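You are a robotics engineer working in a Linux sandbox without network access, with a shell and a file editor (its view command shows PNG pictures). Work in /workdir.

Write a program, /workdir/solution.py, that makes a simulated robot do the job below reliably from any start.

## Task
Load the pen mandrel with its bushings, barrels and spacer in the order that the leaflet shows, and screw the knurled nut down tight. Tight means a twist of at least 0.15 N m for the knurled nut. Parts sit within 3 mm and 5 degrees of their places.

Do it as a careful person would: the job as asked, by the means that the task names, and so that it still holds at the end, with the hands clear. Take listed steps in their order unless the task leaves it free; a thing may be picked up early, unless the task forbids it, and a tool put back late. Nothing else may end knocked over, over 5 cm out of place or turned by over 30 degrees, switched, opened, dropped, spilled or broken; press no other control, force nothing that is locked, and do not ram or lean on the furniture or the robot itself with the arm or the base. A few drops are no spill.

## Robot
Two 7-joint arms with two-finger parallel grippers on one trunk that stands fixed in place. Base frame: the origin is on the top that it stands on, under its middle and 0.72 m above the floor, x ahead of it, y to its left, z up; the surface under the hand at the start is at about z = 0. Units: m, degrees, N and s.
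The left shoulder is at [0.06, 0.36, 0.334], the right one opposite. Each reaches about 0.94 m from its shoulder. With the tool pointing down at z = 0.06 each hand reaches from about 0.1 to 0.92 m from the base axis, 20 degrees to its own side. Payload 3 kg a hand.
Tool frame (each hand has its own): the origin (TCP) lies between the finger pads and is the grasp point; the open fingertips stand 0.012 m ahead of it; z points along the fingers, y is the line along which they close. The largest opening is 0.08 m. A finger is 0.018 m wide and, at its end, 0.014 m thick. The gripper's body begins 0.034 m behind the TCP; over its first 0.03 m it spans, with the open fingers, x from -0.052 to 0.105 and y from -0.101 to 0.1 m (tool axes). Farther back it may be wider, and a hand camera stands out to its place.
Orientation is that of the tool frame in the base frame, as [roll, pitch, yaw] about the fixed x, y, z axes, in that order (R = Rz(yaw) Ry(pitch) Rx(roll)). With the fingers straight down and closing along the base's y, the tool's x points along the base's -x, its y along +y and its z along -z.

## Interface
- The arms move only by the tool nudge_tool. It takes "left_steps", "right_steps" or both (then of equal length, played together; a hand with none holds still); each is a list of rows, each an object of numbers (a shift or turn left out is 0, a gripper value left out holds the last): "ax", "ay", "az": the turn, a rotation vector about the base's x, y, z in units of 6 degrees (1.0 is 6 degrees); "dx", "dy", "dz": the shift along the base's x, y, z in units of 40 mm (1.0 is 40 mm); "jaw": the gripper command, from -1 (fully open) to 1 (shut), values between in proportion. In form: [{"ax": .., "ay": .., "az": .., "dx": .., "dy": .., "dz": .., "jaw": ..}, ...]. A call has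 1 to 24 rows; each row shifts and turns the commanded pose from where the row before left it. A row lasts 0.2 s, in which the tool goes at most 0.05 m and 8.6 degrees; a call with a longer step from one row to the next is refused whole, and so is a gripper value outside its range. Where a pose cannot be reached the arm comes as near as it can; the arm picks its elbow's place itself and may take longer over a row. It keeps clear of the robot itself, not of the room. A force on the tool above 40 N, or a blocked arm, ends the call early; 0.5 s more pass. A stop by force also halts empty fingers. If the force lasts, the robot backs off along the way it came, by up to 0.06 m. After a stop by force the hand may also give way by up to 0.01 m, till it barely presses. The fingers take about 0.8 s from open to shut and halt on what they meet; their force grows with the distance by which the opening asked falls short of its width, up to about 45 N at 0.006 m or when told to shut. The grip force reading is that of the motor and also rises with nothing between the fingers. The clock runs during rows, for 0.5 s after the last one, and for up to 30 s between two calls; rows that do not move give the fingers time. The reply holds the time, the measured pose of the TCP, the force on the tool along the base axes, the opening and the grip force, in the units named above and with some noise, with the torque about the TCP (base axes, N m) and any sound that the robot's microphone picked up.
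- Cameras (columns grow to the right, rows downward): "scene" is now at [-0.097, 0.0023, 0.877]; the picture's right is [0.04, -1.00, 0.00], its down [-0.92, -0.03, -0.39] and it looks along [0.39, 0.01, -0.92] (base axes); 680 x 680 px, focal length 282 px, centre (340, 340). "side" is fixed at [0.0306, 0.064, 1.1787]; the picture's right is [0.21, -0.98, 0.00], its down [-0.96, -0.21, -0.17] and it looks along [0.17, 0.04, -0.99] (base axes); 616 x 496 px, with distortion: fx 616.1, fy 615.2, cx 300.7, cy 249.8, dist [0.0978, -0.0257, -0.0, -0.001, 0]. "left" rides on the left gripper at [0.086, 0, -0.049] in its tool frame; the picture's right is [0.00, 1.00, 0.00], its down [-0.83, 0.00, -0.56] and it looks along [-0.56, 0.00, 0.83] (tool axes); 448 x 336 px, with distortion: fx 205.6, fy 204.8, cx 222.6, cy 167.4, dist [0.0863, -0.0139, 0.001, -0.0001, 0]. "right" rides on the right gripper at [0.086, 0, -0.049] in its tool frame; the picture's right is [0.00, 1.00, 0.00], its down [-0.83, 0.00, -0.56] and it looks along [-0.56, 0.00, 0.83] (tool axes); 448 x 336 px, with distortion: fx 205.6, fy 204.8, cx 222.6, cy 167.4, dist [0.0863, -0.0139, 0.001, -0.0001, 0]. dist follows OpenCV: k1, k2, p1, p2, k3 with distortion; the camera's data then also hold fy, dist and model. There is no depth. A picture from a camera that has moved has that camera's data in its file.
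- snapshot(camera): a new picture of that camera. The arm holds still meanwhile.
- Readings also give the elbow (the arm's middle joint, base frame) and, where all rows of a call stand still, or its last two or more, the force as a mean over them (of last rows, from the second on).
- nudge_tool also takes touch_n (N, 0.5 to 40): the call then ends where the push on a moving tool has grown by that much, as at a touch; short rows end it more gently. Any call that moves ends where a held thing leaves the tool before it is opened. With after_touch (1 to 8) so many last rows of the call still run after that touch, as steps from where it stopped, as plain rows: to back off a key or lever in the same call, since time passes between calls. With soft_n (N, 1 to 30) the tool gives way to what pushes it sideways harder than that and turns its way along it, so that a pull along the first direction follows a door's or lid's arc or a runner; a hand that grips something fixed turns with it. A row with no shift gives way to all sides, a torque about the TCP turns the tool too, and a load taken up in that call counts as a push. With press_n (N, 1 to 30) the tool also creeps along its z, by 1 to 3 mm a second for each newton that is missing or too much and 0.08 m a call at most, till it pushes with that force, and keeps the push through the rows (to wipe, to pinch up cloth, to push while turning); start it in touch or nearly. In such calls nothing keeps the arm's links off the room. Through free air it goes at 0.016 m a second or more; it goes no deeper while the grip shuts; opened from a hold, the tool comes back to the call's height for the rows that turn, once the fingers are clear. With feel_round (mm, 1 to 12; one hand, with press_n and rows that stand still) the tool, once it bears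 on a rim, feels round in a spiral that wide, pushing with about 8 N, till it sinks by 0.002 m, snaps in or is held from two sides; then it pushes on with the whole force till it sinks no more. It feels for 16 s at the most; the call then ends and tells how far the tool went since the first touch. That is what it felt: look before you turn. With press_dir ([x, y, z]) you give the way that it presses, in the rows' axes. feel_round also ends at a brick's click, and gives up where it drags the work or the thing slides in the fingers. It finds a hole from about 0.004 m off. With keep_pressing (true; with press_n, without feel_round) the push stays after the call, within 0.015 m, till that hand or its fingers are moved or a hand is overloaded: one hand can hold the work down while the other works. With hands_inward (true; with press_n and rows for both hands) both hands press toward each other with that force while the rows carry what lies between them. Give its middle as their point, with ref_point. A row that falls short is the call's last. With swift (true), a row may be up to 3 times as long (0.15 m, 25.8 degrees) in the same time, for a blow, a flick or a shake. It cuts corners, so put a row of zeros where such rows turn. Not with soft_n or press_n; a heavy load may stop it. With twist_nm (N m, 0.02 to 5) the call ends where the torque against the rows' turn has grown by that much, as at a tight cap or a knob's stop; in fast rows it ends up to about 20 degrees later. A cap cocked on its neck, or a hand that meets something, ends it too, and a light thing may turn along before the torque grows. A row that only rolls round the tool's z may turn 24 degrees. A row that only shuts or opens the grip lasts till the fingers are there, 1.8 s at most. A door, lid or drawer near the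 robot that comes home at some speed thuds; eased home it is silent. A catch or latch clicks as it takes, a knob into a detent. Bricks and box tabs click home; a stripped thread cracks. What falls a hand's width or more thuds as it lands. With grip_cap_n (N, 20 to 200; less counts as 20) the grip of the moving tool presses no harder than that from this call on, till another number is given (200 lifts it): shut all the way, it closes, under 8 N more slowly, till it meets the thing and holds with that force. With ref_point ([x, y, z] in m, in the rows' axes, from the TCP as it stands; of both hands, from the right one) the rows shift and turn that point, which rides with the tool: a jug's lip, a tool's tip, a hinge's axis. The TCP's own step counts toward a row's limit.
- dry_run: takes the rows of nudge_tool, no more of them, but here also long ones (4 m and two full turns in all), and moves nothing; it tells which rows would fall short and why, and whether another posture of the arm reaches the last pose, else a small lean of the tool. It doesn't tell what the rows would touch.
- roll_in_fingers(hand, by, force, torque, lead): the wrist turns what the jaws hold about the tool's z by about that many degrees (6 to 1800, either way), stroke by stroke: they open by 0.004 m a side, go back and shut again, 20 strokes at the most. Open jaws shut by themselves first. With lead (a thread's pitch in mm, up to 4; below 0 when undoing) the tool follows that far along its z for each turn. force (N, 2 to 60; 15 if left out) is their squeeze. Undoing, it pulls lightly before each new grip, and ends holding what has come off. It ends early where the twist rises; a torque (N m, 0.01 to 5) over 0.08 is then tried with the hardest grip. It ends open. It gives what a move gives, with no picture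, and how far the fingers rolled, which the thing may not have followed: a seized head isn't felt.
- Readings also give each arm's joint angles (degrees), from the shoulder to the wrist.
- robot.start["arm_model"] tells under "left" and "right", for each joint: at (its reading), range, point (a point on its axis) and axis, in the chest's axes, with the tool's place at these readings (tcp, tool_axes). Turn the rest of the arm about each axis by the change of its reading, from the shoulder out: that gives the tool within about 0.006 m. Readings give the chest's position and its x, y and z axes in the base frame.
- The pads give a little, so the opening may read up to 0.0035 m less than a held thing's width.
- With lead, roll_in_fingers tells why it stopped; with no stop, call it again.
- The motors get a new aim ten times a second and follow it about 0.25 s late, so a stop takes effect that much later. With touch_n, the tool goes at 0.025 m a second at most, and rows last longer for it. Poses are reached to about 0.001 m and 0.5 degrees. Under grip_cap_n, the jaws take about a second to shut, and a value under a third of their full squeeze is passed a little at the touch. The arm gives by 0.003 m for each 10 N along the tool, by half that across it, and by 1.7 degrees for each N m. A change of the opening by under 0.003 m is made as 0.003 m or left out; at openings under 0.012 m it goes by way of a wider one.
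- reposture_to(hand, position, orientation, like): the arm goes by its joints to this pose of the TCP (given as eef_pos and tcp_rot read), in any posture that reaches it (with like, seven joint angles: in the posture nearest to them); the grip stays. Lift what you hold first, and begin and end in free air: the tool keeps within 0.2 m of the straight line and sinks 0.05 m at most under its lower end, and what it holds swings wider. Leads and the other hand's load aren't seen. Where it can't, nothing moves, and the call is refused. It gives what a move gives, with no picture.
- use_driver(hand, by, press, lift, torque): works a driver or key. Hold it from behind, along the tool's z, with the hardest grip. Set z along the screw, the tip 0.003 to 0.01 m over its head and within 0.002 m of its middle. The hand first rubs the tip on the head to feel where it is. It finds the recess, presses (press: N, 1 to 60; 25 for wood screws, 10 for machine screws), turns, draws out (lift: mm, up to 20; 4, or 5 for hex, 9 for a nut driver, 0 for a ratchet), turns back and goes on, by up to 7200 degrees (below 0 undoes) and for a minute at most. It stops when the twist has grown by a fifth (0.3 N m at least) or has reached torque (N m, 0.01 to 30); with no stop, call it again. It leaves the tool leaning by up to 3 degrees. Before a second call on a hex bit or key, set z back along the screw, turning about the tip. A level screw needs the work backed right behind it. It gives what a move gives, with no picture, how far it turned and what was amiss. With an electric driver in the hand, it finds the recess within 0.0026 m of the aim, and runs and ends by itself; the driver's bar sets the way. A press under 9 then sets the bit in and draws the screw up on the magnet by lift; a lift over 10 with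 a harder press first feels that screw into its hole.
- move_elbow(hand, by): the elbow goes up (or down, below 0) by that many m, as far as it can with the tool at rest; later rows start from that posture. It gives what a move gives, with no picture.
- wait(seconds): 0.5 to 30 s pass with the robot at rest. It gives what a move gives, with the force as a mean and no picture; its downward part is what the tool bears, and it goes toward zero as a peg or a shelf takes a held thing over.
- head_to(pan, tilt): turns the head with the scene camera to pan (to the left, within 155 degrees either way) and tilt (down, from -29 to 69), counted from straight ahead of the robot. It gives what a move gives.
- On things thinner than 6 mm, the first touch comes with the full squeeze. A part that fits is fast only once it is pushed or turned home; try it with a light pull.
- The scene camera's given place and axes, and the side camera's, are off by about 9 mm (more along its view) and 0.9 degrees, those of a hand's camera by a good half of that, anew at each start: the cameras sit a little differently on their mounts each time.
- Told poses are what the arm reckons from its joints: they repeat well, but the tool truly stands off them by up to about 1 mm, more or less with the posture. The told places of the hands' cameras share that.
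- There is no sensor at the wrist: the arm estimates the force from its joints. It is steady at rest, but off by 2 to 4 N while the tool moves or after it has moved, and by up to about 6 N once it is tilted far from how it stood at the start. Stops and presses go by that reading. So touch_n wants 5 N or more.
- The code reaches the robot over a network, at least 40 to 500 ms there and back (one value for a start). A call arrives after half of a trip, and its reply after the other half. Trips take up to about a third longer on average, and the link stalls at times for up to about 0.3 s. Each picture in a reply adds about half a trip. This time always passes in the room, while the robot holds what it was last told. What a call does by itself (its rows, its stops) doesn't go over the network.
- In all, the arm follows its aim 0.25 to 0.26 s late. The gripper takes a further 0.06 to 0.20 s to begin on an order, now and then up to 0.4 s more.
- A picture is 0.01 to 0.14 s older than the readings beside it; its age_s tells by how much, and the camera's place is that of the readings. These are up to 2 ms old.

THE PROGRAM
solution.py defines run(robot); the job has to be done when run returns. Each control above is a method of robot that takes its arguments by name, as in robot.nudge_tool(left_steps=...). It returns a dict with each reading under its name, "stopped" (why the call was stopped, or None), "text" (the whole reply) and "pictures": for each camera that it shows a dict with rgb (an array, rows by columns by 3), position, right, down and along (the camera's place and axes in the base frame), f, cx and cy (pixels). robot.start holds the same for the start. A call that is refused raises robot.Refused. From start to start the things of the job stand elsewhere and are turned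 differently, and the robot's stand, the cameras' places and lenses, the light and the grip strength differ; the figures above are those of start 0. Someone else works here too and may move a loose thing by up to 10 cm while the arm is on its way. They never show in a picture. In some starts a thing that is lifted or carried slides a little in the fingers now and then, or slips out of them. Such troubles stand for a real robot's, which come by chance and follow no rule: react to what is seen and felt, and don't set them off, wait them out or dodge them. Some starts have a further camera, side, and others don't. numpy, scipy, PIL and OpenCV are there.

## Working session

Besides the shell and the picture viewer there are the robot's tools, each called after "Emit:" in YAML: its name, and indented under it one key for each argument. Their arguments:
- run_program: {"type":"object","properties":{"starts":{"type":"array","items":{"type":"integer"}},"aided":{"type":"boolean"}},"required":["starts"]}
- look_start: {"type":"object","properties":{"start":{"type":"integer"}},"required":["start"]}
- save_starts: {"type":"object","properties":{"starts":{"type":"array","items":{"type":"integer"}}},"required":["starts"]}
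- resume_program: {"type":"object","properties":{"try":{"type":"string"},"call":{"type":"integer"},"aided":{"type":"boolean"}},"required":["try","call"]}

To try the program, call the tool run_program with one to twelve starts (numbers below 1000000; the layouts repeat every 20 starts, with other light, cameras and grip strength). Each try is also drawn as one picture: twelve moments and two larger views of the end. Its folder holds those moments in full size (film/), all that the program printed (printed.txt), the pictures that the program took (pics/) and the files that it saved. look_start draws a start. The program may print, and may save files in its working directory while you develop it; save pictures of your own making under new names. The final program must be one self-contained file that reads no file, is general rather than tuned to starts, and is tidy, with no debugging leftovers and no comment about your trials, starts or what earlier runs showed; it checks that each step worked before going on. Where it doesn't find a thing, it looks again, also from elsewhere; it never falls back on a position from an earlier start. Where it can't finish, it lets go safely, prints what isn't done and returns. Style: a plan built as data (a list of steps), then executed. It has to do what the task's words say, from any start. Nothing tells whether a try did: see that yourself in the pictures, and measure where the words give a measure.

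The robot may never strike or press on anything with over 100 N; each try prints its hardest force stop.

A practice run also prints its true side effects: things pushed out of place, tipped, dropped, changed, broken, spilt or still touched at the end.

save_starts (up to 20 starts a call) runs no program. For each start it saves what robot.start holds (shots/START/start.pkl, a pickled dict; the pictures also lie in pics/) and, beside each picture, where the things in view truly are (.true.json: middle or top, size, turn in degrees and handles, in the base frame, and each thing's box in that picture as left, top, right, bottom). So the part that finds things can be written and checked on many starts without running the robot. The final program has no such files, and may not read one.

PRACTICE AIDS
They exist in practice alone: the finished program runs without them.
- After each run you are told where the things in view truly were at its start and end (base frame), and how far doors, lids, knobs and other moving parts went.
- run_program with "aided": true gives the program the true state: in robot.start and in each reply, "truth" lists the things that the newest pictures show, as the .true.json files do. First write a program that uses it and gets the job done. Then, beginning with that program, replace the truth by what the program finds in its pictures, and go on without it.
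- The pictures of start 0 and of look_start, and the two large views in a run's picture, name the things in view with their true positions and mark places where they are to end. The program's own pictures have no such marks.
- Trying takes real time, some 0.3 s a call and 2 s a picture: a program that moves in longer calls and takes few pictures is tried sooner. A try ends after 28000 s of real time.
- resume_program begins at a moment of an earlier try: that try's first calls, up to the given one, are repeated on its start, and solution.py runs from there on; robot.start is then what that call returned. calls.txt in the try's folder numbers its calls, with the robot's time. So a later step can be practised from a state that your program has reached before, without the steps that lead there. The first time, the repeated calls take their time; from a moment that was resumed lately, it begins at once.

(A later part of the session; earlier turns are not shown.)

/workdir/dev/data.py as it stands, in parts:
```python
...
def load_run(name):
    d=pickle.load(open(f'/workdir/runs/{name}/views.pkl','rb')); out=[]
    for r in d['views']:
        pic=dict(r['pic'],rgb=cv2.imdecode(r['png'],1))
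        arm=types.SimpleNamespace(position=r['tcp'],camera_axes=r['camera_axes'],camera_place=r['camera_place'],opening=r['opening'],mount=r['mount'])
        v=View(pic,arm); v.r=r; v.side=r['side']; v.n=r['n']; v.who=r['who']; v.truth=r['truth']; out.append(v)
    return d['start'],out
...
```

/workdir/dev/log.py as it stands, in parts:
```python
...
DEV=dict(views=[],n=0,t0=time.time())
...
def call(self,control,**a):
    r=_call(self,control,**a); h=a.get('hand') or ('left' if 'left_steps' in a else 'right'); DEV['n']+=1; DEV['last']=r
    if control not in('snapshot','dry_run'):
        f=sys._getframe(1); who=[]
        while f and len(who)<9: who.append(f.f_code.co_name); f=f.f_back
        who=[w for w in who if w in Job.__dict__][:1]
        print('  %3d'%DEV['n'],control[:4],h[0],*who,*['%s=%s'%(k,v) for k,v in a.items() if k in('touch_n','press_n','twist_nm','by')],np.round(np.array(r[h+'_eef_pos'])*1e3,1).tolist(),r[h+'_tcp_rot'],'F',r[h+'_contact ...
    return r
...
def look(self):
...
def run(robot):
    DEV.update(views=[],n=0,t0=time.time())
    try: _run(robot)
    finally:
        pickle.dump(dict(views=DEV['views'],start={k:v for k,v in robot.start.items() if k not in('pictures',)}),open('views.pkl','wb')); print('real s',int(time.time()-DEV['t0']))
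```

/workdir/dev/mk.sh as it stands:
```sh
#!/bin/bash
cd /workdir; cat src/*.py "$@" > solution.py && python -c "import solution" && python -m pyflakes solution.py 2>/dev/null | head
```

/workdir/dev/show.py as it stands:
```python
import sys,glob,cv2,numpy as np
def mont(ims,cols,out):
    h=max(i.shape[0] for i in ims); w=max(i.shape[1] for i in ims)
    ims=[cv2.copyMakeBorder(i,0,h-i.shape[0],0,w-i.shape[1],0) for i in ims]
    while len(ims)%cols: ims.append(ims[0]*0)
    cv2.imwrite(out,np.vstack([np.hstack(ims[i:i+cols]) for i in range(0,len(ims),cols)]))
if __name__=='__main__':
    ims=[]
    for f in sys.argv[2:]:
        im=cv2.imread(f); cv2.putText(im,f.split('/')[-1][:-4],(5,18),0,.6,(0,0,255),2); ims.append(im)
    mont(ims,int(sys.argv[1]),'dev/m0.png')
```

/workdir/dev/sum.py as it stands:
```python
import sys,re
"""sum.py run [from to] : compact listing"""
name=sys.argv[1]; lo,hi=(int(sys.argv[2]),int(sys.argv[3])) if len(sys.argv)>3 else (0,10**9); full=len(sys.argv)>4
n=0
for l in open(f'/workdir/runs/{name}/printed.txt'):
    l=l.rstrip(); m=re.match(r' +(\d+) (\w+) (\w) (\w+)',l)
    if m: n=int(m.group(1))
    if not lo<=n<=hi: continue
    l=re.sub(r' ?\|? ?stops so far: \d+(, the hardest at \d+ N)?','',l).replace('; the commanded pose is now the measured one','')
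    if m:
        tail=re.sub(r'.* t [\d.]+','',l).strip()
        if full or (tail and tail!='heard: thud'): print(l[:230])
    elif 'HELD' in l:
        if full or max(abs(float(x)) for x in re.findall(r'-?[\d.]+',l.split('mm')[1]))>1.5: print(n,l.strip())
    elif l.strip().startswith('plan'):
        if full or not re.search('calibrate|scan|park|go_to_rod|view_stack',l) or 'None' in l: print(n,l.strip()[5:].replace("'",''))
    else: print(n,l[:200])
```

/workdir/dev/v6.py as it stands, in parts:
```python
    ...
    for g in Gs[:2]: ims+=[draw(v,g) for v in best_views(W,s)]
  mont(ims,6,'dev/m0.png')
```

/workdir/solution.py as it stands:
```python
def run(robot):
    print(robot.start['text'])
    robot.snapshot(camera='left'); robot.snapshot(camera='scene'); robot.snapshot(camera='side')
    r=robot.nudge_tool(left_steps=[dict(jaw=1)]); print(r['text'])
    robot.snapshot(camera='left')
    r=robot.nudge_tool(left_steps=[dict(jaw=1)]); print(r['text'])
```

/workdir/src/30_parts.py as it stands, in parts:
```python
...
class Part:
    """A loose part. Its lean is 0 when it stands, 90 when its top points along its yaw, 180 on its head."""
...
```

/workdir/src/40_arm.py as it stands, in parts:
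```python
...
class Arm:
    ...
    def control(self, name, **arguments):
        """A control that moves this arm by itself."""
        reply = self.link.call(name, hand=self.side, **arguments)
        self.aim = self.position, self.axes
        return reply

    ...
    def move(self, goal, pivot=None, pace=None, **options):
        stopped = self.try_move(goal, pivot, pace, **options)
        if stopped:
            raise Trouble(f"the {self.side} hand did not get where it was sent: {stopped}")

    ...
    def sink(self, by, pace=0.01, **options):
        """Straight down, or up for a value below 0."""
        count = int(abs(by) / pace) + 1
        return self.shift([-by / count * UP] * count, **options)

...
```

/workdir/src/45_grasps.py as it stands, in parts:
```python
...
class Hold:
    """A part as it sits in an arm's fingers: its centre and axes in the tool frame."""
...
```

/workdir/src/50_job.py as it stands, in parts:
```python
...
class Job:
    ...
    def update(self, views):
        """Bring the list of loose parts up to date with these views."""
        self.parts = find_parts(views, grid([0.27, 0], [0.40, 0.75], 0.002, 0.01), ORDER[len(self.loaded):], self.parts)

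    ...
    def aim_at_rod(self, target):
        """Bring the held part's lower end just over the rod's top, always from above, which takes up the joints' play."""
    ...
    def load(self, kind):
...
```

```bash
cd /workdir && dev/mk.sh dev/log.py
```

```text
(no output)
```

Emit:
run_program:
  starts: [15,13,0,3]
  aided: true

```text
start 15: the program ran to its end; ended at 693 s after 358 calls; force stops 1, the hardest at 40 N; side effects: pm nut is still touched; picture: runs/015_start15/film.png
truly, at the start (base frame, m): steel bushing middle [0.238, -0.156, 0.007], turned -74.0 degrees; long walnut barrel middle [0.232, -0.212, 0.027], turned 143.0 degrees; brass bushing middle [0.264, 0.018, 0.006], turned -20.0 degrees; short maple barrel middle [0.196, 0.113, 0.021], turned -102.0 degrees; steel bushing middle [0.17, 0.063, 0.007], turned -162.0 degrees; mandrel spacer middle [0.293, -0.167, 0.006], turned 166.0 degrees; knurled nut middle [0.325, -0.302, 0.007], turned -72.0 degrees; ash turning square middle [0.605, -0.27, 0.62], turned -85.0 degrees; cherry turning square middle [0.605, -0.02, 0.62], turned -94.0 degrees; cedar turning square middle [0.605, -0.19, 0.62], turned -88.0 degrees; oak turning square middle [0.605, -0.1, 0.62], turned -91.0 degrees; pen mandrel leaflet middle [0.548, -0.023, 0.133], turned -89.0 degrees
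truly, at the end (base frame, m): steel bushing middle [0.2, -0.05, 0.161], turned -131.0 degrees; long walnut barrel middle [0.2, -0.05, 0.074], turned 92.0 degrees; brass bushing middle [0.2, -0.05, 0.107], turned 83.0 degrees; short maple barrel middle [0.2, -0.05, 0.133], turned -92.0 degrees; steel bushing middle [0.2, -0.05, 0.041], turned -142.0 degrees; mandrel spacer middle [0.2, -0.05, 0.174], turned -179.0 degrees; knurled nut middle [0.201, -0.051, 0.248], turned -77.0 degrees; pen mandrel leaflet middle [0.548, -0.023, 0.133], turned -89.0 degrees; ash turning square middle [0.605, -0.27, 0.62], turned -85.0 degrees
ake 792 ([0.324, -0.302, 0.014, -70.0, 0.0], 'gap 10 merit -10') 1.7s
  346 nudg l go [323.3, -301.2, 255.3] [180.0, -0.4, 109.8] F [-0.1, 2.2, 0.7] Tz -0.07 w 0.0801 t 667.7 stops so far: 1, the hardest at 40 N
  347 nudg l pick [323.3, -301.3, 255.4] [180.0, -0.3, 109.8] F [0.0, 2.2, 0.8] Tz -0.07 w 0.0358 t 669.2 stops so far: 1, the hardest at 40 N
  349 nudg l pick touch_n=12 [324.4, -302.3, 104.3] [180.0, -0.3, 109.8] F [1.1, 0.5, 1.8] Tz 0.05 w 0.0358 t 676.7 stops so far: 1, the hardest at 40 N
  351 nudg l pick touch_n=12 [323.5, -301.5, 49.3] [180.0, -0.3, 109.8] F [-0.2, 1.1, 1.9] Tz 0.03 w 0.0358 t 680.4 stops so far: 1, the hardest at 40 N
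  353 nudg l pick touch_n=12 [323.3, -301.5, 14.4] [180.0, -0.3, 109.8] F [0.3, 1.5, 1.7] Tz -0.13 w 0.0358 t 683.3 stops so far: 1, the hardest at 40 N
  354 nudg l pick [323.3, -301.5, 14.5] [-179.9, -0.3, 109.8] F [0.1, 1.5, 1.9] Tz -0.11 w 0.023 t 684.6 stops so far: 1, the hardest at 40 N
  355 nudg l pick [323.6, -300.4, 256.4] [180.0, -0.3, 109.8] F [0.9, 1.3, 0.0] Tz -0.18 w 0.023 t 687.8 stops so far: 1, the hardest at 40 N
      HELD [0.324, -0.301, 0.249] -72.0 0 off model mm [-1.   0.2 -0.1]
      plan left go_to_rod 49 ([0.201, -0.05, 0.16, -75.301, 0.0], 'gap 33 merit -1') 0.3s
  357 nudg l go [200.4, -49.8, 255.9] [179.8, 0.2, 104.9] F [0.8, -0.5, 0.0] Tz -0.07 w 0.023 t 692.6 stops so far: 1, the hardest at 40 N
      HELD [0.201, -0.051, 0.248] -77.0 1 off model mm [-1.5  0.2  0.4]
CHECKPOINT {'foot': [0.2006412183868238, -0.04977953488813108, -0.3007830684169196], 'leaflet': [0.45535999999999993, -0.025920000000000002, 1.0399999999999998], 'side': 'left', 'last_yaw': np.float64(-75.09930186688149), 'mount': [-0.0008867174939291238, -0.0029095797054170722, -0.004725069379935653, 0.009887653912652854, 0.009246640286363753, 0.0003959560189610794], 'bench': [4.2509894371032715, -0.17022132873535156, 0.15415096282958984], 'centre': [0.0002527577335099327, 0.0, 0.007499636037735017], 'axes': [[-0.33873327690969346, 0.9408678715934438, 0.00523596383141958], [0.940876240362807, 0.3387460025345781, -0.0017453044413689243], [-0.00341576269234238, 0.004335201271751754, -0.9999847691815926]], 'camera_place': [0.08591456600529496, 0.0003353570379825583, -0.04884951262580713], 'camera_axes': [[-0.0004530814964546672, -0.8269678355175736, -0.5622490495648143], [0.9999997423568343, -6.163499037235109e-05, -0.0007151834679884365], [0.000556779509763508, -0.5622492287415851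, 0.8269676503806361]]}
real s 589

start 13: the program ran to its end; ended at 537 s after 314 calls; force stops 0; side effects: pm nut is still touched; picture: runs/015_start13/film.png
truly, at the start (base frame, m): steel bushing middle [0.262, 0.457, 0.007], turned 135.0 degrees; long walnut barrel middle [0.423, 0.139, 0.027], turned 69.0 degrees; brass bushing middle [0.298, 0.234, 0.006], turned 34.0 degrees; short maple barrel middle [0.336, 0.155, 0.021], turned -145.0 degrees; steel bushing middle [0.253, 0.029, 0.007], turned 59.0 degrees; mandrel spacer middle [0.158, 0.008, 0.006], turned -165.0 degrees; knurled nut middle [0.157, 0.119, 0.007], turned 16.0 degrees; oak turning square middle [0.655, 0.1, 0.62], turned -91.0 degrees; cedar turning square middle [0.655, 0.01, 0.62], turned -88.0 degrees; cherry turning square middle [0.655, 0.18, 0.62], turned -94.0 degrees; ash turning square middle [0.655, -0.07, 0.62], turned -85.0 degrees; pen mandrel leaflet middle [0.611, 0.08, 0.133], turned -93.0 degrees
truly, at the end (base frame, m): steel bushing middle [0.25, 0.15, 0.161], turned -85.0 degrees; long walnut barrel middle [0.25, 0.15, 0.074], turned 89.0 degrees; brass bushing middle [0.25, 0.15, 0.107], turned 60.0 degrees; short maple barrel middle [0.25, 0.15, 0.133], turned 90.0 degrees; steel bushing middle [0.25, 0.15, 0.041], turned 69.0 degrees; mandrel spacer middle [0.25, 0.15, 0.174], turned 111.0 degrees; knurled nut middle [0.25, 0.15, 0.249], turned 76.0 degrees; pen mandrel leaflet middle [0.611, 0.08, 0.133], turned -93.0 degrees
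 nudg r go [158.5, 117.4, 254.4] [-179.8, 0.0, 179.8] F [0.6, 0.9, 1.2] Tz 0.05 w 0.0801 t 516.0 
  299 repo r go [158.2, 117.4, 255.1] [-179.8, 0.0, -180.0] F [0.9, -0.1, -0.2] Tz 0.05 w 0.0801 t 517.5 
  300 repo r go [158.4, 117.4, 255.4] [-179.8, 0.0, 179.9] F [2.9, 1.1, -0.7] Tz 0.03 w 0.0801 t 518.8 
  301 nudg r pick [158.4, 117.3, 255.2] [-179.8, 0.0, 179.9] F [2.8, 0.8, -0.6] Tz 0.03 w 0.0359 t 520.2 
  303 nudg r pick [155.9, 118.1, 103.9] [-179.9, 0.0, -180.0] F [0.3, 0.6, -1.4] Tz 0.1 w 0.0359 t 522.3 
  305 nudg r pick [156.0, 118.2, 48.5] [-179.8, 0.0, 179.9] F [0.9, 1.0, -0.3] Tz -0.05 w 0.0359 t 524.0 
  307 nudg r pick touch_n=12 [156.3, 118.4, 13.2] [-179.8, 0.0, 179.9] F [0.6, 0.5, 0.3] Tz 0.07 w 0.0359 t 526.9 
  308 nudg r pick [156.3, 118.3, 13.1] [-179.8, 0.0, 179.9] F [0.6, 0.3, 0.2] Tz 0.07 w 0.0226 t 528.1 
  309 nudg r pick [155.7, 117.7, 255.5] [-179.8, 0.0, 179.9] F [0.1, 0.0, -0.8] Tz 0.0 w 0.0226 t 531.2 
      HELD [0.157, 0.118, 0.249] 16.0 0 off model mm [-1.3  0.3  0.4]
      plan right go_to_rod 49 ([0.25, 0.15, 0.16, 59.875, 0.0], 'gap 20 merit -4') 0.7s
  311 nudg r go [250.4, 149.1, 254.3] [179.8, 0.3, -120.5] F [1.8, 0.3, -0.9] Tz 0.0 w 0.0226 t 534.5 
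  312 repo r go [250.1, 149.3, 255.3] [-180.0, 0.0, -120.2] F [0.6, 0.3, -0.2] Tz 0.02 w 0.0226 t 535.9 
  313 repo r go [249.7, 149.4, 255.1] [180.0, 0.0, -120.1] F [2.0, 1.1, -0.8] Tz 0.03 w 0.0226 t 537.2 
      HELD [0.25, 0.15, 0.249] 76.0 0 off model mm [-0.6  0.   0. ]
CHECKPOINT {'foot': [0.24976592285368537, 0.1496425341231333, -0.12512348800003842], 'leaflet': [0.51752, 0.08539999999999999, -2.88], 'side': 'right', 'last_yaw': np.float64(59.5010471970194), 'mount': [0.005691968672168458, -0.0017761115704263038, -0.0035909570007274416, 0.0014518764481460799, -0.0026110780497280665, 0.007809564754015247], 'bench': [4.713977336883545, -0.09969949722290039, 0.23244619369506836], 'centre': [-1.9685810432424056e-05, 0.0, 0.006099334398568104], 'axes': [[-0.9999984769132877, 0.0017453283658983227, 4.235164736271502e-22], [0.0017453177327606494, 0.9999923845803573, -0.0034906514152236376], [-6.09233293045294e-06, -0.00349064609865885, -0.9999939076577904]], 'camera_place': [0.08700000000000002, 0.0005999999999999728, -0.04909999999999998], 'camera_axes': [[1.224646799147353e-16, -0.8272351059513073, -0.5618559241315598], [0.9999999999999999, 3.249957655758973e-17, 1.7011458837152828e-16], [-1.224646799147353e-16, -0.5618559241315598, 0.8272351059513072]]}
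real s 470

start 0: the program ran to its end; ended at 653 s after 356 calls; force stops 0; side effects: pm nut is still touched; picture: runs/015_start0/film.png
truly, at the start (base frame, m): steel bushing middle [0.161, 0.152, 0.007], turned -148.0 degrees; long walnut barrel middle [0.128, -0.167, 0.027], turned 45.0 degrees; brass bushing middle [0.317, 0.338, 0.006], turned -6.0 degrees; short maple barrel middle [0.124, 0.26, 0.021], turned -130.0 degrees; steel bushing middle [0.334, 0.101, 0.007], turned -31.0 degrees; mandrel spacer middle [0.325, -0.069, 0.006], turned 131.0 degrees; knurled nut middle [0.174, -0.065, 0.007], turned -161.0 degrees; ash turning square middle [0.655, -0.07, 0.62], turned -85.0 degrees
truly, at the end (base frame, m): steel bushing middle [0.25, 0.15, 0.041], turned 142.0 degrees; long walnut barrel middle [0.25, 0.15, 0.074], turned -91.0 degrees; brass bushing middle [0.25, 0.15, 0.107], turned -61.0 degrees; short maple barrel middle [0.25, 0.15, 0.133], turned -89.0 degrees; steel bushing middle [0.25, 0.15, 0.161], turned 14.0 degrees; mandrel spacer middle [0.25, 0.15, 0.174], turned 166.0 degrees; knurled nut middle [0.251, 0.151, 0.249], turned 164.0 degrees; pen mandrel leaflet middle [0.594, 0.052, 0.133], turned -93.0 degrees
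3.8] [-180.0, 0.0, -105.1] F [0.2, -0.1, 0.2] Tz 0.01 w 0.0796 t 631.9 
  341 nudg r view_stack [229.0, 73.0, 239.2] [-180.0, 0.0, -105.1] F [0.2, 0.9, 1.2] Tz 0.08 w 0.0796 t 632.9 
  343 nudg r view_stack [229.6, 73.2, 254.7] [-180.0, 0.0, -105.1] F [3.2, 1.4, -1.1] Tz -0.17 w 0.0796 t 634.2 
      plan right best_take 792 ([0.174, -0.065, 0.014, 110.0, 0.0], 'gap 35 merit -3') 0.7s
  344 nudg r go [173.2, -64.5, 254.2] [-179.9, 0.3, -69.7] F [3.4, 0.7, -0.6] Tz -0.15 w 0.0796 t 636.9 
  345 nudg r pick [173.3, -64.4, 254.1] [-179.9, 0.2, -69.8] F [3.4, 0.7, -0.6] Tz -0.14 w 0.0364 t 638.1 
  347 nudg r pick [174.4, -64.5, 103.1] [-180.0, 0.2, -69.8] F [1.3, -1.2, 0.7] Tz 0.15 w 0.0364 t 640.1 
  349 nudg r pick [174.3, -64.8, 47.7] [179.8, 0.1, -70.2] F [2.0, 0.1, -0.5] Tz -0.02 w 0.0364 t 641.7 
  351 nudg r pick touch_n=12 [173.5, -64.5, 12.6] [179.8, 0.1, -70.2] F [1.6, 0.3, 1.1] Tz 0.02 w 0.0364 t 644.5 
  352 nudg r pick [173.4, -64.5, 12.5] [179.8, 0.1, -70.2] F [1.4, 0.2, 1.2] Tz 0.02 w 0.0232 t 645.5 
  353 nudg r pick [173.3, -64.2, 254.1] [179.9, 0.0, -70.2] F [3.1, 0.0, -2.6] Tz -0.12 w 0.0232 t 648.7 
      HELD [0.173, -0.064, 0.248] -161.0 1 off model mm [-0.6  0.2  0.6]
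      plan right go_to_rod 49 ([0.251, 0.151, 0.16, 75.008, 0.0], 'gap 54 merit -0') 0.3s
  355 nudg r go [251.0, 151.2, 254.2] [179.9, 0.1, -104.8] F [0.9, 1.0, -0.1] Tz 0.04 w 0.0232 t 652.9 
      HELD [0.251, 0.151, 0.249] 164.0 0 off model mm [-0.1 -0.1 -0.3]
CHECKPOINT {'foot': [0.2508770560879988, 0.15050244231691687, 0.008131030286042132], 'leaflet': [0.5016799999999999, 0.05915999999999999, -3.44], 'side': 'right', 'last_yaw': np.float64(75.20017453301384), 'mount': [-0.00010950855107721985, 0.0051527506086056695, 0.008692243017771576, -0.0051922595358945955, -0.0004812573671312778, 7.77021773852602e-05], 'bench': [4.273392200469971, -0.11954545974731445, 0.18759870529174805], 'centre': [0.00030242013126683255, -0.0, 0.005496401856870025], 'axes': [[0.33873740431806604, -0.9408793359112284, -0.0017453283658983088], [-0.9408729730824164, -0.33874158869685406, 0.0034906460986588493], [-0.003875492086669336, 0.0004597198897751346, -0.9999923845803573]], 'camera_place': [0.08541770911438842, -0.0017362015202252797, -0.048946200812023104], 'camera_axes': [[-0.0012676150833200149, -0.8265091144915128, -0.5629219100501022], [0.9999991491142461, -0.0008742622752525964, -0.0009682129191303273], [0.00030809541255974525, -0.5629226583891687, 0.8265095194547291]]}
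real s 578

start 3: the program ran to its end; ended at 656 s after 382 calls; force stops 0; side effects: pm nut is still touched; picture: runs/015_start3/film.png
truly, at the start (base frame, m): steel bushing middle [0.223, 0.164, 0.007], turned -77.0 degrees; long walnut barrel middle [0.12, -0.224, 0.027], turned 32.0 degrees; brass bushing middle [0.301, 0.042, 0.006], turned 175.0 degrees; short maple barrel middle [0.15, 0.26, 0.021], turned 148.0 degrees; steel bushing middle [0.279, -0.192, 0.007], turned -22.0 degrees; mandrel spacer middle [0.465, -0.129, 0.006], turned -173.0 degrees; knurled nut middle [0.111, -0.066, 0.007], turned -10.0 degrees; ash turning square middle [0.605, -0.22, 0.62], turned -85.0 degrees; cedar turning square middle [0.605, -0.14, 0.62], turned -88.0 degrees; cherry turning square middle [0.605, 0.03, 0.62], turned -94.0 degrees; oak turning square middle [0.605, -0.05, 0.62], turned -91.0 degrees; pen mandrel leaflet middle [0.533, 0.129, 0.133], turned -79.0 degrees
truly, at the end (base frame, m): steel bushing middle [0.2, 0.0, 0.161], turned -101.0 degrees; long walnut barrel middle [0.2, 0.0, 0.074], turned -46.0 degrees; brass bushing middle [0.2, 0.0, 0.107], turned -129.0 degrees; short maple barrel middle [0.2, 0.0, 0.133], turned 179.0 degrees; steel bushing middle [0.2, 0.0, 0.041], turned -25.0 degrees; mandrel spacer middle [0.2, 0.0, 0.174], turned -139.0 degrees; knurled nut middle [0.2, 0.0, 0.249], turned -92.0 degrees; pen mandrel leaflet middle [0.533, 0.129, 0.133], turned -79.0 degrees; ash turning square middle [0.605, -0.22, 0.62], turned -85.0 degrees
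8] [-180.0, -10.2, 120.0] F [0.6, -1.1, 0.5] Tz 0.24 w 0.0367 t 634.7 
  366 nudg l put_down [352.8, -104.2, 74.8] [-180.0, -10.2, 120.0] F [-1.2, -1.6, 1.7] Tz -0.22 w 0.0367 t 636.4 
  368 nudg l put_down [360.3, -117.8, 254.3] [-180.0, -10.2, 120.0] F [-0.7, 0.8, 0.5] Tz -0.05 w 0.0367 t 638.4 
      plan left best_take 792 ([0.35, -0.1, 0.014, -60.0, 0.0], 'gap 39 merit -0') 0.8s
  370 nudg l go [350.1, -99.6, 254.5] [179.9, -0.1, 120.0] F [-1.0, -2.0, 0.9] Tz -0.04 w 0.0367 t 640.8 
  371 nudg l pick [350.2, -99.7, 254.4] [179.9, -0.1, 120.0] F [-1.0, -1.9, 0.9] Tz -0.06 w 0.0367 t 641.6 
  373 nudg l pick [350.5, -100.4, 103.3] [179.9, -0.1, 120.0] F [-1.8, -0.5, 1.2] Tz 0.08 w 0.0367 t 643.6 
  375 nudg l pick [350.0, -99.6, 47.9] [-180.0, -0.2, 120.0] F [-1.4, 1.4, 2.0] Tz 0.19 w 0.0367 t 645.2 
  377 nudg l pick touch_n=12 [350.2, -99.0, 12.7] [-180.0, -0.2, 120.0] F [0.3, -0.5, 1.1] Tz 0.11 w 0.0367 t 647.9 
  378 nudg l pick [350.2, -99.0, 12.6] [-180.0, -0.2, 120.0] F [0.5, -0.4, 1.0] Tz 0.1 w 0.0228 t 648.9 
  379 nudg l pick [350.1, -99.8, 254.5] [179.9, -0.2, 120.0] F [-1.1, -0.1, 0.3] Tz -0.06 w 0.0228 t 652.1 
      HELD [0.351, -0.1, 0.249] -77.0 0 off model mm [-0.1  0.7 -0.1]
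      plan left go_to_rod 49 ([0.2, 0.0, 0.16, -75.072, 0.0], 'gap 74 merit -0') 0.3s
  381 nudg l go [199.5, 0.3, 254.5] [179.8, -0.1, 104.8] F [1.6, -0.9, 1.2] Tz -0.13 w 0.0228 t 655.5 
      HELD [0.2, 0.0, 0.249] -92.0 1 off model mm [ 0.1  0.4 -0.1]
CHECKPOINT {'foot': [0.19991877275883493, -0.00025034469793425266, -0.07221028747644896], 'leaflet': [0.44023999999999996, 0.11059999999999999, 11.120000000000001], 'side': 'left', 'last_yaw': np.float64(-75.20034906709095), 'mount': [0.0008981685534573967, 0.0008785338872629841, 0.002489575276645425, 0.0018204409080442945, 0.016043502671580064, 0.0028910522383158964], 'bench': [4.166048526763916, -0.15790319442749023, 0.18805217742919922], 'centre': [-0.0005084419439691803, -0.0, 0.005598259312920238], 'axes': [[-0.4999969538288949, 0.8660201276613166, 0.003490651415223732], [0.8660254037844388, 0.4999999999999997, -1.222980050563649e-16], [-0.0017453257076119714, 0.003022992801339794, -0.9999939076577904]], 'camera_place': [0.08609951979656084, -0.0003502724676865028, -0.04870000000000002], 'camera_axes': [[0.0016274162774368717, -0.8272807845403161, -0.5617863072793955], [0.9999986255149884, 0.0011682492803307, 0.0011765040387113517], [-0.000316992734981247, -0.5617874497743596, 0.827281548683172]]}
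real s 563
```

```bash
cd /workdir && sed -i 's/^    else: print(n,l\[:200\])/    elif not l.startswith("CHECKP"): print(n,l[:200])/; s/calibrate|scan|park|go_to_rod|view_stack/calibrate|scan|withdraw|free_spots|view_stack|best_take/' dev/sum.py; for s in 15 3; do python dev/sum.py 015_start$s 60 999| cut -c1-170; done
```

```text
66 STEP find the parts
66 STEP make room round the rod
66 STEP load the steel bushing
77 TROUBLE the steel bushing has moved in the fingers
79 left put_down 180 ([0.33, 0.095, 0.016, -30.0, 0.1], gap 34 merit -0) 0.5s
81 HELD [0.331, 0.095, 0.045] -95.0 0 off model mm [-1.9 -0.1  0.1]
98 left go_to_rod 49 ([0.2, -0.049, 0.16, -75.301, 0.0], gap 85 merit -0) 0.3s
105    seat gap 0.11199799893024232
112 STEP load the long walnut barrel
  122 nudg l pick [231.4, -210.0, 133.6] [-179.9, 0.1, 52.8] F [-0.3, 2.9, 0.3] Tz -0.08 w 0.0 t 231.8 stopped in row 5 (left hand): the held thing left the tool
122 TROUBLE the left hand did not get where it was sent: stopped in row 5 (left hand): the held thing left the tool
125 right best_take 231 None 0.2s
136 left put_down 180 ([0.332, 0.089, 0.031, -75.0, 50.0], gap 22 merit -3) 0.4s
138 HELD [0.335, 0.079, 0.061] -165.0 10 off model mm [-2.3 -0.5  1.8]
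155 left go_to_rod 9 ([0.201, -0.05, 0.16, -90.301, 0.0], gap 79 merit -1) 0.1s
165    seat gap 0.06689918070968287
172 STEP load the brass bushing
183 left go_to_rod 49 ([0.201, -0.05, 0.16, -75.301, 0.0], gap 85 merit -0) 0.3s
194    seat gap 0.04459982408521179
201 STEP load the short maple barrel
212 left go_to_rod 9 ([0.201, -0.049, 0.16, -90.301, 20.0], gap 72 merit -1) 0.1s
221    seat gap 0.01390355514274648
229 STEP load the steel bushing
239 left go_to_rod 49 ([0.201, -0.05, 0.16, -75.301, 20.0], gap 57 merit -0) 0.3s
249    seat gap -0.0002002452870409066
256 STEP load the spacer
267 TROUBLE the spacer has moved in the fingers
269 left put_down 180 ([0.328, 0.097, 0.017, -45.0, 10.0], gap 41 merit -0) 0.5s
  270 nudg l go [327.7, -40.2, 254.7] [-180.0, -9.7, 116.7] F [-0.7, 0.6, -0.3] Tz 0.0 w 0.0 t 512.9 heard: thud | stopped in row 7 (left hand): the held thing left the t
270 TROUBLE the left hand did not get where it was sent: stopped in row 7 (left hand): the held thing left the tool
278 TROUBLE the way down to the spacer is not free
  281 nudg l recover [324.5, -8.7, 123.4] [179.9, -49.9, 63.7] F [1.7, 2.5, -0.9] Tz 0.09 w 0.03 t 545.1 | stopped in row 2 (left hand): the force on the tool passed its 
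281 TROUBLE the left hand did not get where it was sent: stopped in row 2 (left hand): the force on the tool passed its limit at 40 N (the readings are from after the sto
297 left put_down 180 ([0.332, 0.088, 0.016, -75.0, 50.0], gap 7 merit -22) 0.4s
297 left withdraw 1 None 0.0s
309 HELD [0.334, 0.079, 0.047] -142.0 10 off model mm [-1.4  0.4  1.7]
326 left go_to_rod 49 ([0.201, -0.05, 0.16, -75.301, 0.0], gap 85 merit -0) 0.3s
333    seat gap -0.0003999189697962424
340 STEP screw the nut down
355 left go_to_rod 49 ([0.201, -0.05, 0.16, -75.301, 0.0], gap 33 merit -1) 0.3s
357 real s 589
66 STEP find the parts
66 STEP make room round the rod
66 STEP load the steel bushing
78 left go_to_rod 49 ([0.2, -0.001, 0.16, -75.072, 0.0], gap 50 merit -0) 0.3s
88    seat gap 0.11289912605227942
96 STEP load the long walnut barrel
107 TROUBLE the long walnut barrel has moved in the fingers
109 left put_down 180 ([0.351, -0.099, 0.047, -120.0, -30.2], gap 37 merit -1) 0.4s
111 HELD [0.356, -0.09, 0.064] 60.0 0 off model mm [ 1.4 -0.1 -1.6]
129 left go_to_rod 9 ([0.2, 0.0, 0.16, -90.072, 0.0], gap 70 merit -1) 0.2s
140    seat gap 0.06600040372862238
147 STEP load the brass bushing
157 HELD [0.301, 0.042, 0.245] -177.0 0 off model mm [-0.2  0.   2.4]
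157 left go_to_rod 49 ([0.2, -0.0, 0.16, -75.072, 0.0], gap 74 merit -0) 0.4s
159 HELD [0.201, 0.0, 0.245] 129.0 0 off model mm [-0.4  0.5  2.1]
164 HELD [0.2, 0.0, 0.183] 128.0 0 off model mm [0.4 0.1 4.2]
164 TROUBLE the brass bushing has moved in the fingers
167 left put_down 180 ([0.35, -0.1, 0.017, -60.0, 0.1], gap 45 merit -0) 0.5s
  171 nudg l put_down touch_n=8 [351.0, -100.0, 16.4] [-179.9, -0.1, 119.8] F [-1.0, 0.6, 1.0] Tz 0.16 w 0.0143 t 307.0 stopped in row 8 (left hand): the force on the too
186 left go_to_rod 49 ([0.2, 0.001, 0.16, -75.072, 0.0], gap 73 merit -0) 0.3s
  188 nudg l go [299.2, -70.6, 255.7] [-180.0, 0.3, 115.6] F [-1.1, -0.5, 0.1] Tz 0.0 w 0.0 t 328.6 heard: thud | stopped in row 3 (left hand): the held thing left the to
188 TROUBLE the left hand did not get where it was sent: stopped in row 3 (left hand): the held thing left the tool
201 left go_to_rod 49 ([0.2, 0.0, 0.16, -75.072, 10.0], gap 79 merit -0) 0.4s
211    seat gap 0.043700022507554365
218 STEP load the short maple barrel
228 left go_to_rod 9 ([0.2, -0.0, 0.16, -0.072, 50.0], gap 103 merit -3) 0.1s
236    seat gap 0.013496057644053108
243 STEP load the steel bushing
253 left go_to_rod 49 ([0.2, -0.001, 0.16, -75.072, 20.0], gap 78 merit -0) 0.3s
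263    seat gap 1.9945808338306392e-08
270 STEP load the spacer
  280 nudg l pick [464.3, -149.4, 241.4] [-180.0, -9.9, 89.8] F [-0.5, 0.3, -0.3] Tz -0.05 w 0.0 t 487.0 heard: thud | stopped in row 11 (left hand): the held thing left 
280 TROUBLE the left hand did not get where it was sent: stopped in row 11 (left hand): the held thing left the tool
294 left go_to_rod 49 ([0.2, -0.0, 0.16, -75.072, 10.0], gap 49 merit -0) 0.3s
301    seat gap -0.0002997534857282491
308 STEP screw the nut down
  324 nudg l pick [132.4, -63.5, 183.2] [180.0, -14.9, -172.3] F [-2.9, -0.7, -0.8] Tz -0.2 w 0.0 t 554.4 heard: thud | stopped in row 8 (left hand): the held thing left 
324 TROUBLE the left hand did not get where it was sent: stopped in row 8 (left hand): the held thing left the tool
339 TROUBLE the way down to the knurled nut is not free
360 left put_down 180 ([0.35, -0.1, 0.015, -60.0, 10.0], gap 43 merit -0) 0.5s
379 left go_to_rod 49 ([0.2, 0.0, 0.16, -75.072, 0.0], gap 74 merit -0) 0.3s
381 real s 563
```

```bash
cd /workdir && cat > dev/ckpt.py <<'E'
"""ckpt.py RUN body.py : build solution.py that restores the CHECKPOINT state of RUN and runs body(job)"""
import sys,pickle,subprocess,numpy as np
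name,body=sys.argv[1:3]
line=[l for l in open(f'/workdir/runs/{name}/printed.txt') if l.startswith('CHECKPOINT')][-1][11:].strip()
st=pickle.load(open(f'/workdir/runs/{name}/views.pkl','rb'))['start']
open('/tmp/extra.py','w').write(f'''
CK={line}
ARM_MODEL={st["arm_model"]!r}
def _run(robot):
    pic=dict(position=np.zeros(3),right=[1,0,0],down=[0,1,0],along=[0,0,1])
    robot.start.update(arm_model=ARM_MODEL,pictures=dict(left=pic,right=pic))
    job=Job(robot); arm=job.loader=job.arms[CK['side']=='right']
    job.foot,job.leaflet=np.array(CK['foot']),np.array(CK['leaflet']); job.loaded=list(ORDER[:-1])
    arm.mount,arm.bench,arm.camera_place,arm.camera_axes=[np.array(CK[k]) for k in('mount','bench','camera_place','camera_axes')]
    arm.bench=np.float32(arm.bench); arm.last_yaw=CK['last_yaw']; arm.trail=[[arm.parking,arm.parked,None]]
    job.held=Hold(arm,Part(NUT,arm.position)); job.held.centre,job.held.axes=np.array(CK['centre']),np.array(CK['axes'])
    job.aimed=arm,arm.pose; job.at_rod=True
    body(job,arm,robot)
def nut(tag=''):
    v=DEV['job'].loader.look(); print('   NUT',tag,[(t['name'][:6],t['centre'],t['yaw'],t['tilt']) for t in v.truth if t['centre'][2]>.06 and t['centre'][0]<.4 and ('nut' in t['name'] or 'barrel' in t['name'])])
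'''+open(body).read())
subprocess.run(['/workdir/dev/mk.sh','dev/log.py','/tmp/extra.py'])
E
cat > /tmp/body.py <<'E'
def body(job,arm,robot):
    job.aim_at_rod(job.rod); nut('over')
    arm.sink(0.012,pace=0.002,touch_n=8); print('tip',job.held.tip); nut('down')
    for i in range(2):
        r=job.link.call('nudge_tool',right_steps=[dict(az=-2.5)]*6+[{}],press_n=5); nut('turned'); print('tip',job.held.tip)
    print(r['text'][-400:])
    for i in range(3):
        r=arm.control('roll_in_fingers',by=360,lead=1.25,force=15,torque=0.2); nut('rolled')
E
python dev/ckpt.py 015_start13 /tmp/body.py
```

```text
(no output)
```

Emit:
resume_program:
  try: "015_start13"
  call: 314
  aided: true

```text
start 13: the program ran to its end; ended at 671 s after 14 calls; force stops 1, the hardest at 57 N; side effects: none; picture: runs/016_start13/film.png
truly, at the start (base frame, m): steel bushing middle [0.262, 0.457, 0.007], turned 135.0 degrees; long walnut barrel middle [0.423, 0.139, 0.027], turned 69.0 degrees; brass bushing middle [0.298, 0.234, 0.006], turned 34.0 degrees; short maple barrel middle [0.336, 0.155, 0.021], turned -145.0 degrees; steel bushing middle [0.253, 0.029, 0.007], turned 59.0 degrees; mandrel spacer middle [0.158, 0.008, 0.006], turned -165.0 degrees; knurled nut middle [0.157, 0.119, 0.007], turned 16.0 degrees; oak turning square middle [0.655, 0.1, 0.62], turned -91.0 degrees; cedar turning square middle [0.655, 0.01, 0.62], turned -88.0 degrees; cherry turning square middle [0.655, 0.18, 0.62], turned -94.0 degrees; ash turning square middle [0.655, -0.07, 0.62], turned -85.0 degrees; pen mandrel leaflet middle [0.611, 0.08, 0.133], turned -93.0 degrees
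truly, at the end (base frame, m): steel bushing middle [0.25, 0.15, 0.161], turned -85.0 degrees; long walnut barrel middle [0.25, 0.15, 0.074], turned 89.0 degrees; brass bushing middle [0.25, 0.15, 0.107], turned 60.0 degrees; short maple barrel middle [0.25, 0.15, 0.133], turned 90.0 degrees; steel bushing middle [0.25, 0.15, 0.041], turned 69.0 degrees; mandrel spacer middle [0.25, 0.15, 0.174], turned 111.0 degrees; knurled nut middle [0.25, 0.15, 0.189], turned -40.0 degrees; pen mandrel leaflet middle [0.611, 0.08, 0.133], turned -93.0 degrees
193], 76.0, 0)]
    5 nudg r press_n=5 [249.8, 149.9, 198.6] [-179.9, 0.1, 149.6] F [0.6, 0.7, 3.1] Tz 0.09 w 0.0226 t 545.4 
      HELD [0.25, 0.15, 0.193] -15.0 0 off model mm [-0.1  0.2 -0.5]
   NUT turned [('long w', [0.25, 0.15, 0.074], 89.0, 0), ('short ', [0.25, 0.15, 0.133], 90.0, 0), ('knurle', [0.25, 0.15, 0.193], -15.0, 0)]
tip [0.2498 0.1499 0.1855]
    7 nudg r press_n=5 [249.1, 150.6, 195.4] [-178.4, -1.8, 125.5] F [0.8, 2.7, 0.6] Tz 0.03 w 0.0224 t 546.9 stops so far: 1, the hardest at 57 N | stopped in row 3 (right hand): the force on the tool passed its limit at 57 N (the readings are from after the stop); the commanded pose is now the measured one
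      HELD [0.25, 0.15, 0.192] -39.0 0 off model mm [-1.1  0.5 -2.7]
   NUT turned [('long w', [0.25, 0.15, 0.074], 89.0, 0), ('short ', [0.25, 0.15, 0.133], 90.0, 0), ('knurle', [0.25, 0.15, 0.192], -39.0, 0)]
tip [0.2486 0.1507 0.1823]
9, 0.63]
right joints allow a turn about the tool's z of: [0.0, -360.0]
chest position: [-0.0, 0.0002, 0.3339]
chest axes: [[1.0, 0.0, 0.0], [0.0, 1.0, 0.0], [0.0, 0.0, 1.0]]
head pan, tilt: [0.0, 65.1]
stops so far: 1, the hardest at 57 N
stopped in row 3 (right hand): the force on the tool passed its limit at 57 N (the readings are from after the stop); the commanded pose is now the measured one
    9 roll r by=360 [249.6, 149.6, 194.5] [-178.4, -2.2, 124.9] F [2.2, 0.8, -1.0] Tz -0.03 w 0.0359 t 605.7 stops so far: 1, the hardest at 57 N | fingers rolled: 360.0 | strokes: 8
      HELD [0.25, 0.15, 0.191] -40.0 0 off model mm [-0.   0.7 -2.6]
   NUT rolled [('long w', [0.25, 0.15, 0.074], 89.0, 0), ('short ', [0.25, 0.15, 0.133], 90.0, 0), ('knurle', [0.25, 0.15, 0.191], -40.0, 0)]
   11 roll r by=360 [249.4, 150.1, 192.8] [-178.8, -1.7, 124.6] F [1.8, 1.1, -0.3] Tz -0.04 w 0.0359 t 634.3 stops so far: 1, the hardest at 57 N | fingers rolled: 360.0 | strokes: 3
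      HELD [0.25, 0.15, 0.19] -40.0 0 off model mm [-0.5  0.5 -3.3]
   NUT rolled [('long w', [0.25, 0.15, 0.074], 89.0, 0), ('short ', [0.25, 0.15, 0.133], 90.0, 0), ('knurle', [0.25, 0.15, 0.19], -40.0, 0)]
   13 roll r by=360 [250.0, 149.9, 190.9] [177.6, 1.9, -55.4] F [1.6, 2.2, 0.2] Tz 0.13 w 0.0359 t 670.9 stops so far: 1, the hardest at 57 N | fingers rolled: 360.0 | strokes: 4
      HELD [0.25, 0.15, 0.189] -40.0 0 off model mm [ 0.  -0.1 -4.2]
   NUT rolled [('long w', [0.25, 0.15, 0.074], 89.0, 0), ('short ', [0.25, 0.15, 0.133], 90.0, 0), ('knurle', [0.25, 0.15, 0.189], -40.0, 0)]
real s 100
```

```bash
cd /workdir && head -14 runs/016_start13/printed.txt | cut -c1-220; grep -n "j\|calls" runs/016_start13/calls.txt | tail -3; python - <<'E'
import sys; sys.path.insert(0,'dev')
from data import *
st,V=load_run('016_start13')
ims=[]
for v in V:
    im=cv2.resize(v.rgb[140:336,110:340,::-1].astype(np.uint8),None,fx=1.8,fy=1.8,interpolation=cv2.INTER_CUBIC); cv2.putText(im,str(v.n),(5,20),0,.7,(0,0,255),2); ims.append(im); print(v.n,v.r['joints']['right'])
mont(ims[:2]+ims[3:],3,'dev/m0.png')
E
```

```text
    1 nudg r aim_at_rod touch_n=12 [249.7, 149.5, 205.4] [180.0, 0.0, -120.1] F [2.2, 2.0, 0.2] Tz -0.04 w 0.0226 t 540.9 
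      HELD [0.25, 0.15, 0.2] 76.0 0 off model mm [-0.6 -0.  -0.7]
   NUT over [('long w', [0.25, 0.15, 0.074], 89.0, 0), ('short ', [0.25, 0.15, 0.133], 90.0, 0), ('knurle', [0.25, 0.15, 0.2], 76.0, 0)]
    3 nudg r touch_n=8 [249.8, 149.8, 198.8] [180.0, 0.0, -120.1] F [0.8, 0.6, 1.8] Tz -0.02 w 0.0226 t 543.1 stopped in row 7 (right hand): the force on the tool changed by as much as was asked; the commanded pose now l
tip [0.2498 0.1498 0.1857]
      HELD [0.25, 0.15, 0.193] 76.0 0 off model mm [-0.2 -0.1 -0.3]
   NUT down [('long w', [0.25, 0.15, 0.074], 89.0, 0), ('short ', [0.25, 0.15, 0.133], 90.0, 0), ('knurle', [0.25, 0.15, 0.193], 76.0, 0)]
    5 nudg r press_n=5 [249.8, 149.9, 198.6] [-179.9, 0.1, 149.6] F [0.6, 0.7, 3.1] Tz 0.09 w 0.0226 t 545.4 
      HELD [0.25, 0.15, 0.193] -15.0 0 off model mm [-0.1  0.2 -0.5]
   NUT turned [('long w', [0.25, 0.15, 0.074], 89.0, 0), ('short ', [0.25, 0.15, 0.133], 90.0, 0), ('knurle', [0.25, 0.15, 0.193], -15.0, 0)]
tip [0.2498 0.1499 0.1855]
    7 nudg r press_n=5 [249.1, 150.6, 195.4] [-178.4, -1.8, 125.5] F [0.8, 2.7, 0.6] Tz 0.03 w 0.0224 t 546.9 stops so far: 1, the hardest at 57 N | stopped in row 3 (right hand): the force on the tool passed its limit a
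      HELD [0.25, 0.15, 0.192] -39.0 0 off model mm [-1.1  0.5 -2.7]
   NUT turned [('long w', [0.25, 0.15, 0.074], 89.0, 0), ('short ', [0.25, 0.15, 0.133], 90.0, 0), ('knurle', [0.25, 0.15, 0.192], -39.0, 0)]
2 [ 58.1   9.2  11.6 127.3  -2.7  43.8  11.6]
4 [ 58.    9.9  11.6 127.5  -3.   42.8  11.8]
6 [ 64.4   9.8   5.2 127.4  -1.5  42.9 101.1]
8 [ 73.5  10.3  -4.4 127.2   4.7  42.9 120.2]
10 [128.9  21.1 -61.2 126.3  29.4  47.3 103.6]
12 [ 86.   10.9 -16.9 127.5   7.8  42.4 119. ]
14 [ 49.2  11.6  19.9 127.   -1.5  43.  -54.8]
```

View /workdir/dev/m0.png

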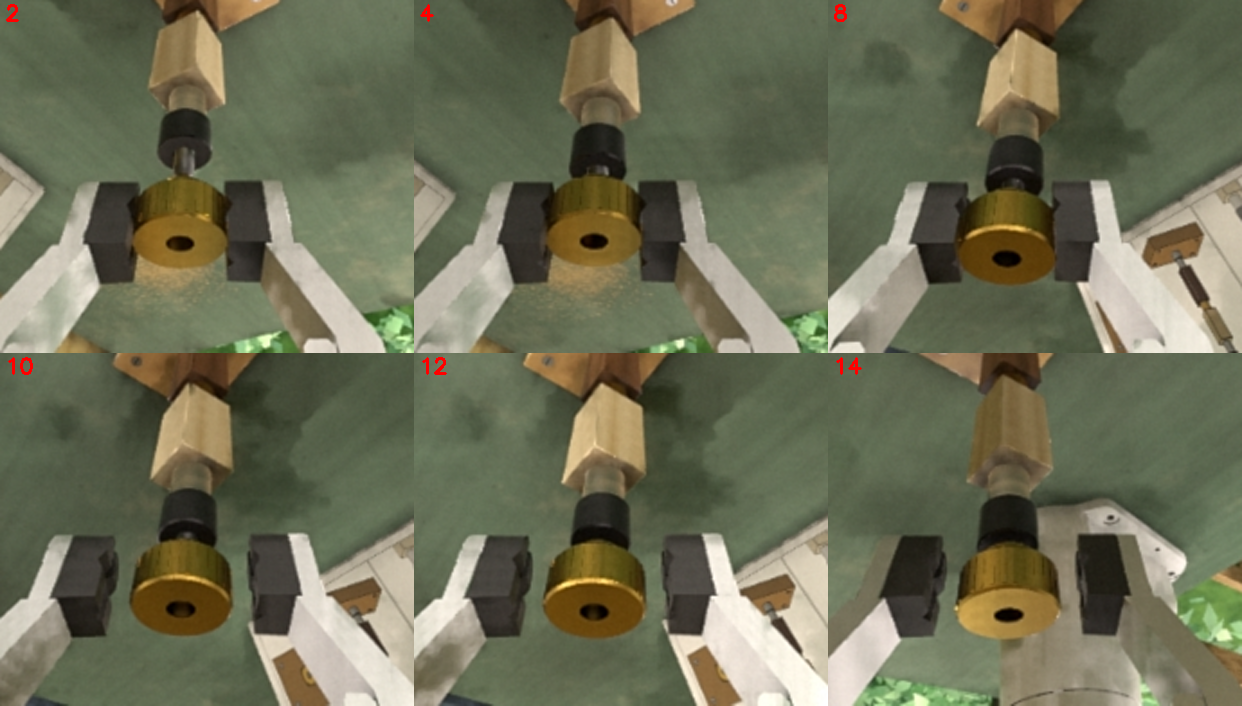

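```bash
cd /workdir && cat > /tmp/body.py <<'E'
def body(job,arm,robot):
    print([a.chain.limits[6] for a in job.arms])
    arm.move(arm.pose+[0,0,0,130,0])
    job.aim_at_rod(job.rod)
    arm.sink(0.012,pace=0.002,touch_n=8); print('tip',job.held.tip,arm.joints); nut('down')
    r=job.link.call('nudge_tool',right_steps=[dict(az=-2.5)]*12+[{}],press_n=4); nut('turned'); print('tip',job.held.tip,arm.joints)
    for i in range(2):
        r=arm.control('roll_in_fingers',by=1800,lead=1.25,force=15,torque=0.3); nut('rolled'); print(arm.joints)
        print({k:v for k,v in r.items() if not k.startswith(('left','right','chest','head','text','truth','pictures'))})
        if r['stopped'] or r.get('fingers rolled',0)<1700: break
    print([t for t in DEV['views'][-1]['truth'] if 'nut' in t['name']])
E
python dev/ckpt.py 015_start13 /tmp/body.py
```

```text
(no output)
```

Emit:
resume_program:
  try: "015_start13"
  call: 314
  aided: true

```text
start 13: the program ran to its end; ended at 611 s after 8 calls; force stops 0; side effects: none; picture: runs/017_start13/film.png
truly, at the start (base frame, m): steel bushing middle [0.262, 0.457, 0.007], turned 135.0 degrees; long walnut barrel middle [0.423, 0.139, 0.027], turned 69.0 degrees; brass bushing middle [0.298, 0.234, 0.006], turned 34.0 degrees; short maple barrel middle [0.336, 0.155, 0.021], turned -145.0 degrees; steel bushing middle [0.253, 0.029, 0.007], turned 59.0 degrees; mandrel spacer middle [0.158, 0.008, 0.006], turned -165.0 degrees; knurled nut middle [0.157, 0.119, 0.007], turned 16.0 degrees; oak turning square middle [0.655, 0.1, 0.62], turned -91.0 degrees; cedar turning square middle [0.655, 0.01, 0.62], turned -88.0 degrees; cherry turning square middle [0.655, 0.18, 0.62], turned -94.0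 degrees; ash turning square middle [0.655, -0.07, 0.62], turned -85.0 degrees; pen mandrel leaflet middle [0.611, 0.08, 0.133], turned -93.0 degrees
truly, at the end (base frame, m): steel bushing middle [0.25, 0.15, 0.161], turned -85.0 degrees; long walnut barrel middle [0.25, 0.15, 0.074], turned 89.0 degrees; brass bushing middle [0.25, 0.15, 0.107], turned 60.0 degrees; short maple barrel middle [0.25, 0.15, 0.133], turned 90.0 degrees; steel bushing middle [0.25, 0.15, 0.041], turned 69.0 degrees; mandrel spacer middle [0.25, 0.15, 0.174], turned 111.0 degrees; knurled nut middle [0.25, 0.15, 0.19], turned 164.0 degrees; pen mandrel leaflet middle [0.611, 0.08, 0.133], turned -93.0 degrees
[array([-209.,  119.]), array([-209.,  119.])]
    1 nudg r [249.7, 149.5, 254.7] [179.9, -0.1, 9.4] F [2.0, 1.2, -0.5] Tz -0.03 w 0.0226 t 542.1 
    2 nudg r aim_at_rod touch_n=12 [249.5, 149.6, 205.2] [179.8, -0.1, 9.9] F [1.3, 1.5, 0.1] Tz 0.11 w 0.0226 t 545.6 
    3 nudg r touch_n=8 [249.6, 149.8, 199.1] [179.8, -0.1, 10.0] F [2.0, 0.7, 2.2] Tz 0.06 w 0.0226 t 547.6 stopped in row 7 (right hand): the force on the tool changed by as much as was asked; the commanded pose now lies on the row's line, as far along as the tool got
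tip [0.2496 0.1497 0.186 ] [  57.2    9.9   12.5  127.4   -3.4   43.  -117.9]
      HELD [0.25, 0.15, 0.193] -156.0 0 off model mm [ 0.4 -0.1  0. ]
   NUT down [('long w', [0.25, 0.15, 0.074], 89.0, 0), ('short ', [0.25, 0.15, 0.133], 90.0, 0), ('knurle', [0.25, 0.15, 0.193], -156.0, 0)]
    5 nudg r press_n=4 [250.3, 149.8, 198.5] [179.9, -0.1, -170.5] F [3.4, 0.4, 2.7] Tz 0.04 w 0.0226 t 551.1 
      HELD [0.25, 0.15, 0.192] 24.0 0 off model mm [0.3 0.2 0.4]
   NUT turned [('long w', [0.25, 0.15, 0.074], 89.0, 0), ('short ', [0.25, 0.15, 0.133], 90.0, 0), ('knurle', [0.25, 0.15, 0.192], 24.0, 0)]
tip [0.2503 0.1498 0.1854] [ 68.5   9.7   1.  127.5  -0.1  42.7  60.1]
    7 roll r by=1800 [249.4, 149.9, 195.9] [-179.9, 0.3, 149.4] F [0.0, 0.8, -0.2] Tz 0.0 w 0.0359 t 611.0 fingers rolled: 940.0 | strokes: 6
      HELD [0.25, 0.15, 0.19] 164.0 0 off model mm [-0.4  0.4 -0.2]
   NUT rolled [('long w', [0.25, 0.15, 0.074], 89.0, 0), ('short ', [0.25, 0.15, 0.133], 90.0, 0), ('knurle', [0.25, 0.15, 0.19], 164.0, 0)]
[ 52.8  10.5  17.  127.4  -5.   42.8 103.8]
{'stopped': None, 'clock': 611.0, 'fingers rolled': 940.0, 'strokes': 6}
[{'name': 'long walnut barrel', 'centre': [0.25, 0.15, 0.074], 'size': [0.021, 0.021, 0.053], 'yaw': 89.0, 'tilt': 0, 'foot_top_z': [0.048, 0.101]}, {'name': 'knurled nut', 'centre': [0.25, 0.15, 0.19], 'size': [0.024, 0.024, 0.014], 'yaw': 164.0, 'tilt': 0, 'foot_top_z': [0.183, 0.197]}]
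real s 66
```

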